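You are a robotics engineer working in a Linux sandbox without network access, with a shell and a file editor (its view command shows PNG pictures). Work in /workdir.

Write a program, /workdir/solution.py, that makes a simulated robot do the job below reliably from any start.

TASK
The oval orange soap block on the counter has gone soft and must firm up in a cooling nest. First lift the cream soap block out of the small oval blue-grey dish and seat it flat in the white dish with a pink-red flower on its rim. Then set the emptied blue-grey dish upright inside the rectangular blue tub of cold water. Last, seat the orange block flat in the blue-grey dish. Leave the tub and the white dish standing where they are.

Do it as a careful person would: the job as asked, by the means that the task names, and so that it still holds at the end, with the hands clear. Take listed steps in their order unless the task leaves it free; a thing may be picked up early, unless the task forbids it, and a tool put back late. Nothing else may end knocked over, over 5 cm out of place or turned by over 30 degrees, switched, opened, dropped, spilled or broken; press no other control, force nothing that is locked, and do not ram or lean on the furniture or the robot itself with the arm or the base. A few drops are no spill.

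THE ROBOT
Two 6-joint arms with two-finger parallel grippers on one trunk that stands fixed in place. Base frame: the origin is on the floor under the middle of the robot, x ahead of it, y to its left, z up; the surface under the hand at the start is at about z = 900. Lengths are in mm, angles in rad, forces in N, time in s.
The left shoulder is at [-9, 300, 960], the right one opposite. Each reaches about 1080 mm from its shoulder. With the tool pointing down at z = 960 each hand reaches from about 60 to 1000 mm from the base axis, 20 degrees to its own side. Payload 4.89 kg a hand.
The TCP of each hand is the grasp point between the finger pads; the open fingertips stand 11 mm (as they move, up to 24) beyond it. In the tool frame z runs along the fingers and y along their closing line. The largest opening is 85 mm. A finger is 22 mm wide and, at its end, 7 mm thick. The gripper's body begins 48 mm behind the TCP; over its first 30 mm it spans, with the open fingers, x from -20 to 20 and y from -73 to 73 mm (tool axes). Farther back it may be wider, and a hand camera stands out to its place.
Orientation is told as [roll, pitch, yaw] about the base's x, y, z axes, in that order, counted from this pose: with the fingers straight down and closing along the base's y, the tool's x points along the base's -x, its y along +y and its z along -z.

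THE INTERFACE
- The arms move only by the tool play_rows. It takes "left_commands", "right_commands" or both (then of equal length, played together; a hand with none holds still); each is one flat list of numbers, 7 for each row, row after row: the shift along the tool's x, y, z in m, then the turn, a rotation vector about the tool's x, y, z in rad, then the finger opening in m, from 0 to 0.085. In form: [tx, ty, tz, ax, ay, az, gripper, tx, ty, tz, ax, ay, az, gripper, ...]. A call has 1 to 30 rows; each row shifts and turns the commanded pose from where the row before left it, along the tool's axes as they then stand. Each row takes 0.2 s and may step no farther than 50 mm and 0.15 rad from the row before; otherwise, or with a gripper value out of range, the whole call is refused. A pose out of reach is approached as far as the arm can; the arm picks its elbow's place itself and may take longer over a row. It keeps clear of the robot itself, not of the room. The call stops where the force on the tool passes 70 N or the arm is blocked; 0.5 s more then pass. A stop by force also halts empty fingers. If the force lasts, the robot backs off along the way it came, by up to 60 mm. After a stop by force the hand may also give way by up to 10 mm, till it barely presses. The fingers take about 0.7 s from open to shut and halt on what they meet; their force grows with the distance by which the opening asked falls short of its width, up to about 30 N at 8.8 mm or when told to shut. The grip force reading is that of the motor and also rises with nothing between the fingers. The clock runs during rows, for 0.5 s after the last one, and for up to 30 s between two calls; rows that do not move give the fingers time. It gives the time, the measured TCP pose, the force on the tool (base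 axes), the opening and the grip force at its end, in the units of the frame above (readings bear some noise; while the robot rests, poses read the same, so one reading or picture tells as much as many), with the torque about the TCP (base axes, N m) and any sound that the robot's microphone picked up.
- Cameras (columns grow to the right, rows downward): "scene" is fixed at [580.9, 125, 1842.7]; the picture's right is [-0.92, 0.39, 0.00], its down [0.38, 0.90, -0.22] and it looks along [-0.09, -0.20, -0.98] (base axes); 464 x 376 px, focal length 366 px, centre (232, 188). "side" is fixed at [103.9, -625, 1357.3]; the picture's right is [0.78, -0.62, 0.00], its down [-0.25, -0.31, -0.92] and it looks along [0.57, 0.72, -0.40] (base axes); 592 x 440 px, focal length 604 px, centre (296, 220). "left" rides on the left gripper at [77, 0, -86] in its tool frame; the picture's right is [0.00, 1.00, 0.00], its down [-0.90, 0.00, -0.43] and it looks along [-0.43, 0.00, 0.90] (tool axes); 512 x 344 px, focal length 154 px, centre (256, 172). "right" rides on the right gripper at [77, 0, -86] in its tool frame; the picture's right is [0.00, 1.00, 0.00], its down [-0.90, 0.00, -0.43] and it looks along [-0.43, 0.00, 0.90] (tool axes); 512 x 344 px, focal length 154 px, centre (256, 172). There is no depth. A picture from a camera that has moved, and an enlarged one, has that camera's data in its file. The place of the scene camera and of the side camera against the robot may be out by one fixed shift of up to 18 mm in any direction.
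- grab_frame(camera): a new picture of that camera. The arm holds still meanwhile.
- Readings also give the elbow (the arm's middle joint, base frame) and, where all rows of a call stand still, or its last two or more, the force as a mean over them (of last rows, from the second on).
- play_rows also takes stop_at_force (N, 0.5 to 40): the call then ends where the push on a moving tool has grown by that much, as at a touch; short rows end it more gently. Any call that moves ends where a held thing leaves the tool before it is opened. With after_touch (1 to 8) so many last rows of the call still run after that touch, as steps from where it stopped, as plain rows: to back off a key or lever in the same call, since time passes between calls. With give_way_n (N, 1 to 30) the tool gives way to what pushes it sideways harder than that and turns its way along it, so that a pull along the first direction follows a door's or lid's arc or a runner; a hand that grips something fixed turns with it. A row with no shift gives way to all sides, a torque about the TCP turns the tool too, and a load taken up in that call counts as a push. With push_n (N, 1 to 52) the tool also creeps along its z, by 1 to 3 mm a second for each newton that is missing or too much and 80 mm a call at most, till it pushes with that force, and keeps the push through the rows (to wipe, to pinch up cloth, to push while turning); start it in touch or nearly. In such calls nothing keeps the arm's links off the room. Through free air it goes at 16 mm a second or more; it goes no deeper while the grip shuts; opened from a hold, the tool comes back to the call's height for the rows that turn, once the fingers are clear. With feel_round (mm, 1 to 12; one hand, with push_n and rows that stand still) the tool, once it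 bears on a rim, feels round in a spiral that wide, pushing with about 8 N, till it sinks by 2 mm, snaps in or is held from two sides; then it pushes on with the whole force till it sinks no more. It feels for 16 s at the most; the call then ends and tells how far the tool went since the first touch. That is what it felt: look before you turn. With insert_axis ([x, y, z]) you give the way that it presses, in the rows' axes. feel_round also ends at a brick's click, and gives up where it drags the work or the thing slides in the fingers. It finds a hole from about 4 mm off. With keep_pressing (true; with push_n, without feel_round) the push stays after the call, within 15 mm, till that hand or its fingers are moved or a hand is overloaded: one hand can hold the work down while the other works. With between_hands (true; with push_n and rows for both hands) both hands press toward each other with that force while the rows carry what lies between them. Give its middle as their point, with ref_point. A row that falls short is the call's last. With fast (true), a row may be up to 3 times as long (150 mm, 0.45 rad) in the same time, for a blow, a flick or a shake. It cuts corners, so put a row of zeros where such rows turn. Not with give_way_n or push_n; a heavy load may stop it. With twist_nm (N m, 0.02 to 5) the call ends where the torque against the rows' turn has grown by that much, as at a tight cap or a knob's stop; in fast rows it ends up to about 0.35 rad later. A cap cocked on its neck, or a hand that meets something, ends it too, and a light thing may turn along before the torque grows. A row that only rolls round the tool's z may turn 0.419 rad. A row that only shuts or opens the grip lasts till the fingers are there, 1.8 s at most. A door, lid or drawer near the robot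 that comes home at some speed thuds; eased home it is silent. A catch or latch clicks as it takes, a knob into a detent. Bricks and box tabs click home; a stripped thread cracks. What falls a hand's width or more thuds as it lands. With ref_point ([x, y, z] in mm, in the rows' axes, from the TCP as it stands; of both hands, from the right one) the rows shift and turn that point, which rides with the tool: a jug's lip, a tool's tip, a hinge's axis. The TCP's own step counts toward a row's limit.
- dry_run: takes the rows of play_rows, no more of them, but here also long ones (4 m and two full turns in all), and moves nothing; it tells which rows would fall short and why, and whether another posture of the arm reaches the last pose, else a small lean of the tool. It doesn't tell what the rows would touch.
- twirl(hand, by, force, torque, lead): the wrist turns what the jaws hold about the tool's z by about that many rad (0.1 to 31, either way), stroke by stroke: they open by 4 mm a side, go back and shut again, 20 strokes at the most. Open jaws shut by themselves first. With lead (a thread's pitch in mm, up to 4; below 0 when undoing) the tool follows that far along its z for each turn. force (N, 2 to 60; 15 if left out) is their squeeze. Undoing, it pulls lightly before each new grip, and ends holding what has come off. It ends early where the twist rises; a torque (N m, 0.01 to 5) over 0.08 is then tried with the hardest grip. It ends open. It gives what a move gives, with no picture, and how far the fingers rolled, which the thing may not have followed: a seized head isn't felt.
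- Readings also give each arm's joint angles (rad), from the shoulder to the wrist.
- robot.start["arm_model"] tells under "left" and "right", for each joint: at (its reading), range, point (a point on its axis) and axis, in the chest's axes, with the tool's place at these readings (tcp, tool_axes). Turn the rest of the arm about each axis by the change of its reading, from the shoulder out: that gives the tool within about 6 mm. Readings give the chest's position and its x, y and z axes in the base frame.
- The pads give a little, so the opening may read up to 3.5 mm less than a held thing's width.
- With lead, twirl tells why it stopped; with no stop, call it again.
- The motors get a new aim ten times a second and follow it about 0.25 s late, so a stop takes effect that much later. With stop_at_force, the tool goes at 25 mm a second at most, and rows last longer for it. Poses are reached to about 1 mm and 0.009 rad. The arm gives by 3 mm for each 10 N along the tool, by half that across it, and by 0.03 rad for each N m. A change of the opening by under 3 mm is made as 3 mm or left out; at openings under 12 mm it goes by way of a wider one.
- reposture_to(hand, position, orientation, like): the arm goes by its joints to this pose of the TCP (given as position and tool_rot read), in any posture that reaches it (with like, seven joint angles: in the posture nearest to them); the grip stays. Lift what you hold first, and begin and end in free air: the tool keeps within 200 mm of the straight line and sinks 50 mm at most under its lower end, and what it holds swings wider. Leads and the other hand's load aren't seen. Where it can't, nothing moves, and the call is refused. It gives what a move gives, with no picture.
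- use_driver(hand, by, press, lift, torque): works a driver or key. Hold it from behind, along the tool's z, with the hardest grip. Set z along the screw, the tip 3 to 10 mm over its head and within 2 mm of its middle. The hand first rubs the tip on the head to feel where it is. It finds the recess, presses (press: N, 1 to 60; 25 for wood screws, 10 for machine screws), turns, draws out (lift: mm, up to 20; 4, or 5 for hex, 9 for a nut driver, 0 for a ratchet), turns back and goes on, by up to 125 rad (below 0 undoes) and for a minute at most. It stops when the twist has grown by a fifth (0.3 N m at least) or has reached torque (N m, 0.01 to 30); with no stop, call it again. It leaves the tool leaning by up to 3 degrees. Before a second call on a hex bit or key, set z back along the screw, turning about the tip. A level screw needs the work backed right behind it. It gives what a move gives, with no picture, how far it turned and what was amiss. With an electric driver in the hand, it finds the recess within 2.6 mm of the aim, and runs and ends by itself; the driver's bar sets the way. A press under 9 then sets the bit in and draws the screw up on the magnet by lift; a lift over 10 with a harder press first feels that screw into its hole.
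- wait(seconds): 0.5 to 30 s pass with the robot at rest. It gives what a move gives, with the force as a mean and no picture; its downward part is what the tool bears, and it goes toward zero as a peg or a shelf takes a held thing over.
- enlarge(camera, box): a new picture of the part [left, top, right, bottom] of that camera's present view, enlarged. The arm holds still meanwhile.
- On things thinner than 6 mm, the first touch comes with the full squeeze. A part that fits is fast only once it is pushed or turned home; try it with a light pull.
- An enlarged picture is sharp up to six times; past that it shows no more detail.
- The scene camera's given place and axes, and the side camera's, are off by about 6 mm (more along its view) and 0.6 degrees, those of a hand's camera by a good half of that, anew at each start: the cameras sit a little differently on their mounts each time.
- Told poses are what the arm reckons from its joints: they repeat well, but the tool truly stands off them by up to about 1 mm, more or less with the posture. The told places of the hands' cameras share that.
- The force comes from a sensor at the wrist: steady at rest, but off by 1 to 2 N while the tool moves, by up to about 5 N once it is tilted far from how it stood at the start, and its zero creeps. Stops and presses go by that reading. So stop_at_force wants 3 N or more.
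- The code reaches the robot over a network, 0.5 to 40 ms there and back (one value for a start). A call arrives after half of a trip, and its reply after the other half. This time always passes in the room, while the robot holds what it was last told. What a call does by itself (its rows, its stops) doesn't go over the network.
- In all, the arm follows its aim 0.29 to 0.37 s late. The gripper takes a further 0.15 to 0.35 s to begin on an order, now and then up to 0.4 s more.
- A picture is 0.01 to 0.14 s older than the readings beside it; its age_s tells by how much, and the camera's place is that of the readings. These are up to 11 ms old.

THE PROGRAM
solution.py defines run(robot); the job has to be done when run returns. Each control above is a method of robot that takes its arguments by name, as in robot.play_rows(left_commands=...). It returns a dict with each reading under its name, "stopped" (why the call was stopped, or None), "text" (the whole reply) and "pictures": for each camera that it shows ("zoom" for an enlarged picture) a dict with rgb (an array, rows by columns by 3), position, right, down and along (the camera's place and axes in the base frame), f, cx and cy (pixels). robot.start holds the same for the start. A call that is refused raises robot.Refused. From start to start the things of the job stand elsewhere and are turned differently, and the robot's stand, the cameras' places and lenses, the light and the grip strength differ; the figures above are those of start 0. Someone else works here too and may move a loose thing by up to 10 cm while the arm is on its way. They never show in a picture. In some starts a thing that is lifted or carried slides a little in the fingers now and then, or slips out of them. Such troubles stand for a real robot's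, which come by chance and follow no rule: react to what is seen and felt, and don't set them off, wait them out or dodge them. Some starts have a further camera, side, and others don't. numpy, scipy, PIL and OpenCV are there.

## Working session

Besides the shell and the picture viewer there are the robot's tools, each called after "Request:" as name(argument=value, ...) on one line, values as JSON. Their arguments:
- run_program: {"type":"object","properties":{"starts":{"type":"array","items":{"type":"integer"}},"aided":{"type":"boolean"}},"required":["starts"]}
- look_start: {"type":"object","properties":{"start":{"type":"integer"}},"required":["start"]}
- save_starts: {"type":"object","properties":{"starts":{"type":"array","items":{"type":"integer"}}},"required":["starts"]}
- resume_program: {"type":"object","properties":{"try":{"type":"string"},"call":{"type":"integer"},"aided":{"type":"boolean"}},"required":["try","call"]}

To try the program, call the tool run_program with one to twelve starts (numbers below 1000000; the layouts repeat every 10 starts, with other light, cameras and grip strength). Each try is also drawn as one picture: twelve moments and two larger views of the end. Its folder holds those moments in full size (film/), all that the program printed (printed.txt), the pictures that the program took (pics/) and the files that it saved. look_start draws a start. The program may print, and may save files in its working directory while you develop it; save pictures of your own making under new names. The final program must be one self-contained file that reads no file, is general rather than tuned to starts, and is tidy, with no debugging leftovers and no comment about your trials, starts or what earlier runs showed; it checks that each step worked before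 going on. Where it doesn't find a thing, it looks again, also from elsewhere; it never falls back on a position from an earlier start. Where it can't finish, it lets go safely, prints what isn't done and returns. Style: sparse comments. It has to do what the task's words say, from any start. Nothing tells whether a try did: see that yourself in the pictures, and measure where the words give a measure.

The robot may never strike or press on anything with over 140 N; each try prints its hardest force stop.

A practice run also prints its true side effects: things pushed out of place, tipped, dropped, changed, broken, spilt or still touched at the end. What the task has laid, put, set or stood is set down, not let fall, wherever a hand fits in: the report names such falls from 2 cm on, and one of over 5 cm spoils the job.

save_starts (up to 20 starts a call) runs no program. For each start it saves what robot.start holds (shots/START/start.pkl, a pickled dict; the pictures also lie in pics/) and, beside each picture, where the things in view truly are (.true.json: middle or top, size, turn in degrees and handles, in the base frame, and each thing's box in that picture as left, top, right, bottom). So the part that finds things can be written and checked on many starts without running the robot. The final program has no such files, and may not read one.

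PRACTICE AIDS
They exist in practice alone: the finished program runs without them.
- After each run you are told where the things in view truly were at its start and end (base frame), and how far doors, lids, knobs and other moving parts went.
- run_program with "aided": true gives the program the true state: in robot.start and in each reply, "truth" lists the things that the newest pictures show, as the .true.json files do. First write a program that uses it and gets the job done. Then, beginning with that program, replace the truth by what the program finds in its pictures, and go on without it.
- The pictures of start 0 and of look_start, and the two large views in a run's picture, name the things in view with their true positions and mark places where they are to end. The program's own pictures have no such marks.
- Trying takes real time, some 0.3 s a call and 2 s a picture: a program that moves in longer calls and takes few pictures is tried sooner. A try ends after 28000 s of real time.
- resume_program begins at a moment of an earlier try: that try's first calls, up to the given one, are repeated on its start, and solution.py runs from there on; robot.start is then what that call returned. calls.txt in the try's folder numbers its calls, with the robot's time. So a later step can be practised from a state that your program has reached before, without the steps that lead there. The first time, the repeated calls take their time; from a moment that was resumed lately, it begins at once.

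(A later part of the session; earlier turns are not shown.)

View /workdir/out/m.png

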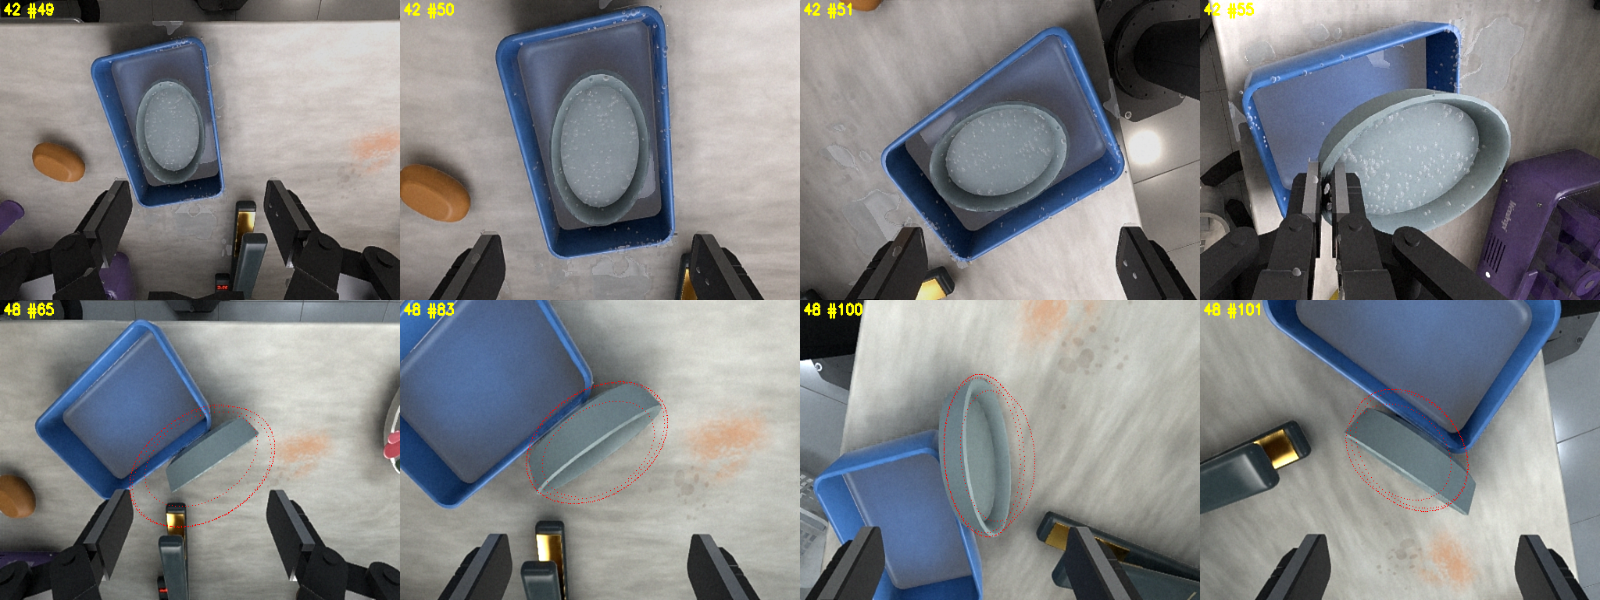

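```bash
cd /workdir; ls; cat build.sh; wc -l src/*.py; cat src/vision.py
```

```text
build.sh
out
pics
runs
shots
solution.py
src
start0
tools
#!/bin/sh
cd /workdir
if [ "$1" = final ]; then cat src/vision.py src/job.py > solution.py; else cat src/vision.py src/job.py src/shim.py $1 > solution.py; fi
python -c "import solution" && rm -rf __pycache__
  638 src/job.py
   84 src/shim.py
   18 src/stage_drop.py
    9 src/test_lift.py
   16 src/test_shallow.py
  476 src/vision.py
 1241 total
"""Cooling nest: cream soap into the flowered dish, grey dish into the tub, orange soap into the grey dish.

Things are found by matching shape models to the hand cameras' pictures. Lengths in mm, angles in rad.
"""
from dataclasses import dataclass

import cv2
import numpy as np
from scipy.spatial.transform import Rotation

COUNTER = 900.0
UP = np.array([0.0, 0.0, 1.0])

# (log R/G, log B/G) against the bare counter, the spread about that hue, and how pale glare may make it
COLOURS = {
    "cream": ((0.02, -0.10), 0.03, 0.7),
    "orange": ((0.33, -0.45), 0.09, 0.65),
    "grey": ((-0.12, 0.05), 0.045, 0.7),
    "blue": ((-0.42, 0.40), 0.13, 0.6),
    "leaf": ((-0.26, -0.25), 0.10, 0.35),
    "flower": ((0.80, 0.16), 0.16, 0.25),
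}


# ---------------------------------------------------------------- geometry

def turn(vector):
    return Rotation.from_rotvec(vector).as_matrix()


def wrap(angle, period=2 * np.pi):
    return (angle + period / 2) % period - period / 2


@dataclass
class Pose:
    p: np.ndarray
    R: np.ndarray

    @staticmethod
    def flat(x, y, z, yaw):
        return Pose(np.array([x, y, z], float), turn(UP * yaw))

    def __matmul__(self, other):
        if isinstance(other, Pose):
            return Pose(self.p + self.R @ other.p, self.R @ other.R)
        return np.asarray(other) @ self.R.T + self.p

    def inverse(self):
        return Pose(-self.R.T @ self.p, self.R.T)

    def shifted(self, by):
        return Pose(self.p + by, self.R)

    def at_height(self, z):
        return Pose(np.array([self.p[0], self.p[1], z]), self.R)

    def levelled(self):
        return Pose.flat(*self.p, self.yaw)

    def backed(self, distance):
        return self.shifted(-distance * self.R[:, 2])

    def differs(self, other, shift, angle):
        turned = Rotation.from_matrix(self.R.T @ other.R).magnitude()
        return np.linalg.norm(self.p - other.p) > shift or turned > angle

    @property
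    def yaw(self):
        return np.arctan2(self.R[1, 0], self.R[0, 0])

    @property
    def tilt(self):
        return np.arccos(min(1.0, abs(self.R[2, 2])))


def oval(a, b, z, power=2.0, centre=(0.0, 0.0), angle=0.0, spacing=3.0):
    """Evenly spaced points on a level superellipse."""
    t = np.linspace(0, 2 * np.pi, 361)
    radius = (np.abs(np.cos(t) / a) ** power + np.abs(np.sin(t) / b) ** power) ** (-1 / power)
    points = np.c_[radius * np.cos(t + angle) + centre[0], radius * np.sin(t + angle) + centre[1], np.full(361, z)]
    return resample(points, spacing)


def rounded_box(a, b, z, corner, spacing=4.0):
    t = (np.arange(41) % 40 + 0.5) * np.pi / 20
    x = np.sign(np.cos(t)) * (a - corner) + corner * np.cos(t)
    y = np.sign(np.sin(t)) * (b - corner) + corner * np.sin(t)
    return resample(np.c_[x, y, np.full(41, z)], spacing)


def resample(loop, spacing, measure=None):
    """Even points along a closed line; `measure` gives the coordinates in which they are to be even."""
    steps = np.linalg.norm(np.diff(loop if measure is None else measure, axis=0), axis=1)
    along = np.r_[0, np.cumsum(steps)]
    at = np.linspace(0, along[-1], max(8, int(along[-1] / spacing)), endpoint=False)
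    return np.stack([np.interp(at, along, loop[:, k]) for k in range(3)], 1)


def with_tangents(loops):
    points = np.concatenate(loops)
    tangents = np.concatenate([np.roll(loop, -1, 0) - np.roll(loop, 1, 0) for loop in loops])
    return points, tangents / np.linalg.norm(tangents, axis=1, keepdims=True)


# ---------------------------------------------------------------- things

@dataclass(eq=False)
class Shape:
    """Origin in the middle of the underside (of a soap: of its body), x along the length."""
    name: str
    half: tuple
    rest: float      # height of the origin over what the thing stands on
    level: float     # height of the main outline
    body: np.ndarray
    lines: list      # sharp edges seen from above, the main outline first; none on a soap
    patches: list    # (colour, points); together they tell the thing by its colours
    surround: np.ndarray
    enough: float    # the score from which a match counts
    period: float = np.pi
    floor: float = 0.0
    opening: tuple = None  # the oval through which lower lines are seen


def soap_shape(name, colour, a, b, half_height, taper):
    heights = np.sin(np.linspace(-1, 1, 13) * 1.2) / np.sin(1.2)
    scales = 1 - taper * heights ** 2
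    body = np.concatenate([oval(a * s, b * s, z * half_height, 2.6, spacing=2.0) for z, s in zip(heights, scales)])
    inside = np.concatenate([oval(a * s, b * s, 0.0, 2.6) for s in (0.3, 0.6, 0.85)])
    return Shape(name, (a, b), half_height, 0.0, body, [], [(colour, inside)], oval(a + 9, b + 9, 0.0, 2.6), 0.19)


def dish_shape():
    rim = oval(58.8, 40.7, 29.3)
    wall = np.concatenate([oval(54, 38.5, 29), oval(50, 35, 24), oval(45, 30, 22)])
    return Shape("blue-grey dish", (58, 41), 0.0, 30.0, np.r_[rim, oval(52, 35.6, 3.4)],
                 [rim, oval(55.6, 38.5, 31.3), oval(50, 33.7, 15)], [("grey", wall)], oval(66, 48, 29), 0.12,
                 floor=16.0, opening=(54, 37, 31))


def tub_shape():
    rim = rounded_box(80, 55.2, 49, 14)
    wall = np.r_[rounded_box(78.5, 53.5, 49, 12), rounded_box(76, 51, 46, 10)]
    return Shape("blue tub", (80, 55), 0.0, 49.0, np.r_[rim, rounded_box(80, 53.5, 3, 14)],
                 [rim, rounded_box(76.2, 51.7, 49.6, 11)], [("blue", wall)], rounded_box(90, 65, 49, 20), 0.2, floor=4.0)


def flowered_shape():
    leaves = [(18.5, 7, (55, -16.5), 0.91), (22.3, 8.9, (-42.6, -27.9), -0.55), (18, 6, (-60.5, -2), -1.45)]
    petals = [(11.2, 13.7, (26.2, -36.1), 0.16), (6.8, 8.5, (12.2, -39.5), 0.1)]

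    def ovals(parts, z, scale):
        return [oval(a * scale, b * scale, z, 2.0, centre, angle) for a, b, centre, angle in parts]

    rim = oval(69.5, 45.5, 23)
    patches = [("leaf", np.concatenate(ovals(leaves, 24, 0.55))), ("flower", np.concatenate(ovals(petals[:1], 25, 0.55)))]
    return Shape("flowered dish", (69, 46), 0.0, 24.0, np.r_[rim, oval(60, 38, 2)],
                 [rim] + ovals(leaves, 24, 1.0) + ovals(petals, 25, 1.0), patches,
                 np.r_[oval(80, 60, 22), oval(35, 14, 22)], 0.14, period=2 * np.pi, floor=6.0)


CREAM = soap_shape("cream soap", "cream", 34.7, 20, 13, 0.36)
ORANGE = soap_shape("orange soap", "orange", 32, 19.5, 15, 0.33)
DISH, TUB, FLOWERED = dish_shape(), tub_shape(), flowered_shape()


# ---------------------------------------------------------------- gripper

def fingertip(gap):
    """How far the fingertips stand beyond the TCP; the fingers swing on links."""
    return 57.15 * np.sqrt(1 - (gap / 114.3 - 0.098) ** 2) - 32.8


def gripper_parts(gap):
    """The gripper as convex parts in the tool frame: each two rectangles (half x, y from, y to, z)."""
    tip, pad = fingertip(gap), gap / 2
    sections = [((11, pad, pad + 7.5, tip), (11, pad, pad + 14, tip - 9)),
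                ((11, pad, pad + 14, tip - 9), (13, pad, pad + 15, tip - 40)),
                ((19, pad, pad + 24, tip - 40), (20, pad, pad + 33, tip - 50)),
                ((20, pad, pad + 33, tip - 50), (20, 0, 73, -75))]
    parts = [np.array([[sx * x, side * y, z] for x, y0, y1, z in pair for y in (y0, y1) for sx in (-1, 1)], float)
             for pair in sections for side in (-1, 1)]
    palm = [[sx * x, sy * 40, z] for x, z in ((20, -48), (38, -85)) for sx in (-1, 1) for sy in (-1, 1)]
    return parts + [np.array(palm, float)]


# ---------------------------------------------------------------- pictures

def sample(image, uv):
    uv = np.asarray(uv, np.float32) - 0.5
    flat = uv.reshape(-1, uv.shape[-2], 2)
    out = cv2.remap(image, flat[..., 0], flat[..., 1], cv2.INTER_LINEAR, borderValue=0)
    return out.reshape(uv.shape[:-1] + image.shape[2:])


class View:
    """A picture with its camera, as colour and edge maps. `cast` is the counter's hue in that camera."""

    def __init__(self, picture, cast=None, correction=0.0):
        axes = np.array([picture[k] for k in ("right", "down", "along")], float)
        self.position, self.axes = np.array(picture["position"], float) + correction, axes
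        self.f, self.centre = picture["f"], np.array([picture["cx"], picture["cy"]], float)
        self.rgb = np.asarray(picture["rgb"], np.float32)
        self.visible = np.zeros(self.rgb.shape[:2], np.float32)
        self.visible[2:-2, 2:-2] = 1
        smooth = cv2.GaussianBlur(self.rgb, (0, 0), 0.8)
        self.burnt = np.clip((smooth.max(2) - 242) / 8, 0, 1)
        log = np.log(smooth + 12)
        self.light = log.mean(2)
        self.hue = log[..., ::2] - log[..., 1:2]
        self.cast = tint = self.commonest_hue() if cast is None else cast
        bare = (np.linalg.norm(self.hue - tint, axis=2) < 0.06) & (self.burnt == 0)
        if bare.mean() > 0.05:
            bare &= self.light >= np.median(self.light[bare])
            tint = np.median(self.hue[bare], 0)
        self.light -= np.median(self.light[bare]) if bare.any() else np.median(self.light)
        # all channels are cut off where the first one saturates, so that burnt-out parts have no hue
        gains = np.insert(tint, 1, 0)
        log = np.minimum(log - gains, np.log(252 + 12, dtype=np.float32) - gains.max())
        self.hue = log[..., ::2] - log[..., 1:2]
        self.edges = self.edge_field()
        self.maps = {}

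    def commonest_hue(self):
        """Of the brighter half of the working area."""
        xs, ys = np.meshgrid(np.arange(480, 800, 8), np.arange(-500, 500, 8))
        uv = self.project(np.c_[xs.ravel(), ys.ravel(), np.full(xs.size, COUNTER)])
        uv = uv[sample(self.visible, uv) > 0.99]
        burnt = sample(self.burnt, uv)
        uv = uv[burnt <= np.percentile(burnt, 15)]
        light = sample(self.light, uv)
        hues = sample(self.hue, uv)[light >= np.median(light)]
        hue = np.median(hues, 0)
        for spread in (0.1, 0.05, 0.03):
            hue = np.average(hues, 0, np.exp(-0.5 * ((hues - hue) ** 2).sum(1) / spread ** 2) + 1e-12)
        return hue.astype(np.float32)

    def edge_field(self):
        """Per pixel the edge's strength (0 to 1) along its doubled angle."""
        channels = np.dstack([self.light, 3.5 * cv2.GaussianBlur(self.hue, (0, 0), 0.8)])
        gx, gy = (cv2.Scharr(channels, -1, *d, scale=1 / 32) for d in ((1, 0), (0, 1)))
        xx, yy, xy = (cv2.GaussianBlur(v.sum(2), (0, 0), 0.6) for v in (gx * gx, gy * gy, gx * gy))
        size = np.sqrt(xx + yy) + 1e-6
        strength = size / (cv2.dilate(size, np.ones((5, 5))) + 2 * np.median(size))
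        return np.dstack([xx - yy, 2 * xy]) * (strength ** 2 / size ** 2)[..., None]

    def colour(self, name):
        if name not in self.maps:
            hue, spread, palest = COLOURS[name]
            hue = np.float32(hue)
            depth = np.clip(self.hue @ hue / (hue @ hue), palest, 1.4)
            off = self.hue - depth[..., None] * hue
            self.maps[name] = np.exp(-0.5 * (off ** 2).sum(2) / (spread * np.minimum(depth + 0.25, 1)) ** 2)
        return self.maps[name]

    def share(self, name, points, excuse=0.0):
        """How much of that colour the visible points show; nan if most are out of sight.

        `excuse` is how far burnt-out points are let off.
        """
        uv = self.project(points)
        visible, colour = sample(self.visible, uv), sample(self.colour(name), uv)
        weight = visible * (1 - excuse * sample(self.burnt, uv) * (1 - colour))
        return colour @ visible / weight.sum() if visible.mean() > 0.2 else np.nan

    def project(self, points):
        d = (np.asarray(points) - self.position) @ self.axes.T
        return self.centre + self.f * d[..., :2] / np.maximum(d[..., 2:], 5.0)

    def scale(self, point):
        """Pixels per mm at that point."""
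        return self.f / max(20.0, (point - self.position) @ self.axes[2])

    def hide(self, points, margin=2.0):
        """Leaves out what a convex body covers; returns the view."""
        hull = cv2.convexHull(np.clip(self.project(points), -9000, 9000).astype(np.int32))
        cv2.fillConvexPoly(self.visible, hull, 0)
        cv2.polylines(self.visible, [hull], True, 0, max(1, int(2 * margin * self.scale(points.mean(0)))))
        return self

    def contour(self, shape, pose):
        """The edges that the thing would show here: points and tangents in the base frame."""
        points = pose @ shape.body
        uv = self.project(points)
        hull = cv2.convexHull(uv.astype(np.float32), returnPoints=False)[:, 0]
        hull = np.r_[hull, hull[0]]
        silhouette = resample(points[hull], 2 * self.scale(pose.p), uv[hull])
        points, tangents = with_tangents([silhouette] + [pose @ line for line in shape.lines])
        if shape.opening is None:
            return points, tangents
        a, b, z = shape.opening
        local, eye = pose.inverse() @ points, pose.inverse() @ self.position
        crossing = local + (eye - local) * ((z - local[:, 2]) / (eye[2] - local[:, 2]))[:, None]
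        hidden = (local[:, 2] < z - 5) & (np.hypot(crossing[:, 0] / a, crossing[:, 1] / b) > 1)
        hidden[:len(silhouette)] = False
        return points[~hidden], tangents[~hidden]

    def profiles(self, points, tangents, offsets):
        """Edge strength across a contour at the offsets (px), how visible its points are, and their normals."""
        uv = self.project(points)
        along = self.project(points + 0.5 * tangents) - uv
        normal = along[:, ::-1] * [1, -1] / (np.linalg.norm(along, axis=1, keepdims=True) + 1e-9)
        doubled = np.c_[normal[:, 0] ** 2 - normal[:, 1] ** 2, 2 * normal[:, 0] * normal[:, 1]]
        across = uv[:, None] + offsets[:, None] * normal[:, None]
        strength = np.maximum((sample(self.edges, across) * doubled[:, None]).sum(2), 0)
        return strength * sample(self.visible, across), sample(self.visible, uv), normal


@dataclass
class Sighting:
    pose: Pose
    edge: float
    colour: float
    seen: float

    @property
    def score(self):
        return self.edge * self.colour * min(1.0, self.seen / 0.5)


STANDING = np.array([30, 30, 0.6, 1e-4, 1e-4, 0.5])
LOOSE = np.array([30, 30, 15, 0.3, 0.3, 0.5])
UNMOVED = np.array([0.5, 0.5, 0.3, 0.003, 0.003, 0.01])
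PINCHED = np.array([5, 0.7, 6, 0.08, 0.25, 0.05])


def fit(shape, views, start, freedom=STANDING, reach=2.5, frame=None):
    """Pulls the thing's edges onto those in the views.

    `freedom` is the likely shift along and turn about the axes of `frame`, by default the thing's own.
    """
    frame = frame or start
    pose, pivot = start, start.inverse() @ frame.p
    for width in np.r_[np.geomspace(reach, 0.6, 12), 0.6, 0.6]:
        centre = pose @ pivot
        moved = np.r_[(centre - frame.p) @ frame.R, Rotation.from_matrix(pose.R @ start.R.T).as_rotvec() @ frame.R]
        system, pull = np.diag(1 / freedom ** 2), -moved / freedom ** 2
        for view in views:
            points, tangents = view.contour(shape, pose)
            scale = view.scale(pose.p)
            sigma = max(width * scale, 0.8)
            offsets = np.linspace(-2.5, 2.5, 2 * int(2.5 * sigma) + 3) * sigma
            strength, _, normal = view.profiles(points, tangents, offsets)
            votes = strength ** 2 * np.exp(-0.5 * (offsets / sigma) ** 2)
            best = votes.max(1)
            weight = best / (best + 0.1) * (scale / sigma) ** 2 / 4
            wanted = votes @ offsets / (votes.sum(1) + 1e-9) / scale
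            motions = list(frame.R.T) + [np.cross(axis, points - centre) for axis in frame.R.T]
            uv = view.project(points)
            J = np.stack([((view.project(points + 0.01 * m) - uv) * normal).sum(1) for m in motions], 1) * 100 / scale
            system += J.T @ (J * weight[:, None])
            pull += 1.4 * J.T @ (wanted * weight)
        step = np.linalg.solve(system, pull)
        R = turn(frame.R @ step[3:]) @ pose.R
        pose = Pose(centre + frame.R @ step[:3] - R @ pivot, R)
    return judge(shape, views, pose)


def judge(shape, views, pose):
    edge, colour, seen = [], [], []
    surround = (pose if shape.lines else pose.levelled()) @ shape.surround
    for view in views:
        offsets = np.linspace(-1, 1, 5) * max(0.8 * view.scale(pose.p), 0.8)
        strength, visible, _ = view.profiles(*view.contour(shape, pose), offsets)
        edge.append((strength.max(1) * visible).sum() / (visible.sum() + 3))
        seen.append(visible.mean())
        contrasts = [view.share(name, pose @ points, 0.85) - np.nan_to_num(view.share(name, surround))
                     for name, points in shape.patches]
        contrasts = [c for c in contrasts if np.isfinite(c)]
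        colour.append(np.mean(contrasts) if contrasts else 0.3)
    return Sighting(pose, np.mean(edge), np.mean(colour), np.mean(seen))


def candidates(shape, view, centre, extent, foot=COUNTER, count=3, cell=2.0):
    """The likeliest level poses within `extent` (x, y) of `centre`, by matching a top view."""
    half = int((max(shape.half) + 35) / cell)
    xs, ys = (c + cell * np.arange(-int(e / cell) - half, int(e / cell) + half + 1) for c, e in zip(centre, extent))
    z = foot + shape.rest
    grid = np.stack(np.broadcast_arrays(xs[None], ys[:, None], z + shape.level), -1)
    uv = view.project(grid)
    visible = sample(view.visible, uv)
    blur = max(0.5, 0.5 * cell * view.scale(grid.mean((0, 1))))

    def top_view(image):
        return sample(cv2.GaussianBlur(image, (0, 0), blur), uv)

    colours = [top_view(view.colour(name)) * visible for name, _ in shape.patches]
    field = top_view(view.edges)
    angle = np.arctan2(field[..., 1], field[..., 0]) / 2
    normal = [np.gradient(uv[..., 0], axis=k) * np.cos(angle) + np.gradient(uv[..., 1], axis=k) * np.sin(angle) for k in (1, 0)]
    doubled = 2 * np.arctan2(normal[1], normal[0])
    size = np.linalg.norm(field, axis=2) * visible
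    edges = [(size * f(doubled)).astype(np.float32) for f in (np.cos, np.sin)]
    outline, tangents = with_tangents(shape.lines or [oval(*shape.half, 0.0, 2.6)])

    def stamp(points, weights):
        kernel = np.zeros((2 * half + 1, 2 * half + 1), np.float32)
        cells = np.rint(points[:, :2] / cell).astype(int) + half
        np.add.at(kernel, (cells[:, 1], cells[:, 0]), weights / len(points))
        return kernel

    yaws = np.arange(0, shape.period, np.pi / 20)
    scores = []
    for yaw in yaws:
        R = turn(UP * yaw)
        doubled = 2 * (np.arctan2(tangents[:, 1], tangents[:, 0]) + yaw) + np.pi
        terms = [(image, 2 * stamp(outline @ R.T, f(doubled))) for image, f in zip(edges, (np.cos, np.sin))]
        for image, (_, points) in zip(colours, shape.patches):
            terms.append((image, (stamp(points @ R.T, 1.0) - stamp(shape.surround @ R.T, 0.8)) / len(colours)))
        scores.append(sum(cv2.matchTemplate(image, kernel, cv2.TM_CCORR) for image, kernel in terms))
    best, which = np.max(scores, 0), np.argmax(scores, 0)
    found = []
    for _ in range(count):
        row, col = np.unravel_index(np.argmax(best), best.shape)
        found.append(Pose.flat(xs[col + half], ys[row + half], z, yaws[which[row, col]]))
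        cv2.circle(best, (int(col), int(row)), int(12 / cell), -9, -1)
    return found


def search(shape, view, centre, extent, foot=COUNTER, count=3, cell=2.0):
    poses = candidates(shape, view, centre, extent, foot, count, cell)
    return sorted((fit(shape, [view], pose) for pose in poses), key=lambda s: -s.score)


def sharpest(shape, views, starts, freedom, frame=None):
    fits = [fit(shape, views, start, freedom, 3.5, frame) for start in starts]
    best = max(fits, key=lambda s: s.edge * min(s.colour, 0.4))
    return fit(shape, views, best.pose, freedom, 1.5, frame)


def fit_askew(shape, views, level):
    """The best pose near a level one for a thing that may be propped up on something or lie on its side."""
    tilts = [(0, 0), (0.35, 0), (-0.35, 0), (0, 0.35), (0, -0.35)]
    if not shape.lines:
        tilts += [(1.05, 0), (-1.05, 0), (np.pi / 2, 0)]
    ray = views[0].position - level.p
    starts = [Pose(level.p + ray * lift / ray[2], level.R @ turn([roll, pitch, 0]))
              for lift in (6, 20) for roll, pitch in tilts]
    return sharpest(shape, views, starts, LOOSE)


def fit_held(shape, view, pads, pose):
    """The best pose for a thing that may have slid or swung between the pads since it was at `pose`."""
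    slips = [Pose(np.array([x, 0, z], float), turn([0, swing, 0]))
             for z in (0, 4, 8) for x, swing in ((0, 0), (0, 0.25), (0, -0.25), (5, 0), (-5, 0))]
    return sharpest(shape, [view], [pads @ slip @ pads.inverse() @ pose for slip in slips], PINCHED, pads)


class Clutter:
    """Tells where something else may stand: nowhere along a ray that ends on the bare counter."""

    def __init__(self):
        self.records = []

    def add(self, view, things):
        """Takes a whole picture whose upper edge is toward the robot."""
        smear = np.float32([0.8, -0.6])
        smeared = np.clip(view.hue @ smear, 0, 0.4) * (view.light > -0.35)
        taken = (np.linalg.norm(view.hue - smeared[..., None] * smear, axis=2) > 0.11) | (view.light < -1.1)
        counter_edge = np.argmax((view.visible * ~taken).mean(1) > 0.5)
        taken[:counter_edge] = False
        visible = view.visible.copy()
        for shape, pose in things.items():
            view.hide(pose @ shape.body, 7.0)
        taken = cv2.morphologyEx(taken * view.visible, cv2.MORPH_OPEN, np.ones((3, 3)))
        self.records.append((view, visible, cv2.dilate(taken, np.ones((5, 5)))))

    def count(self, points):
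        """How many of the points may lie in something."""
        free, taken = np.zeros((2, len(points)), bool)
        for view, visible, occupied in self.records:
            uv = view.project(points)
            seen, hit = sample(visible, uv) > 0.5, sample(occupied, uv) > 0.5
            free |= seen & ~hit
            taken |= seen & hit
        return np.sum(taken & ~free)
```

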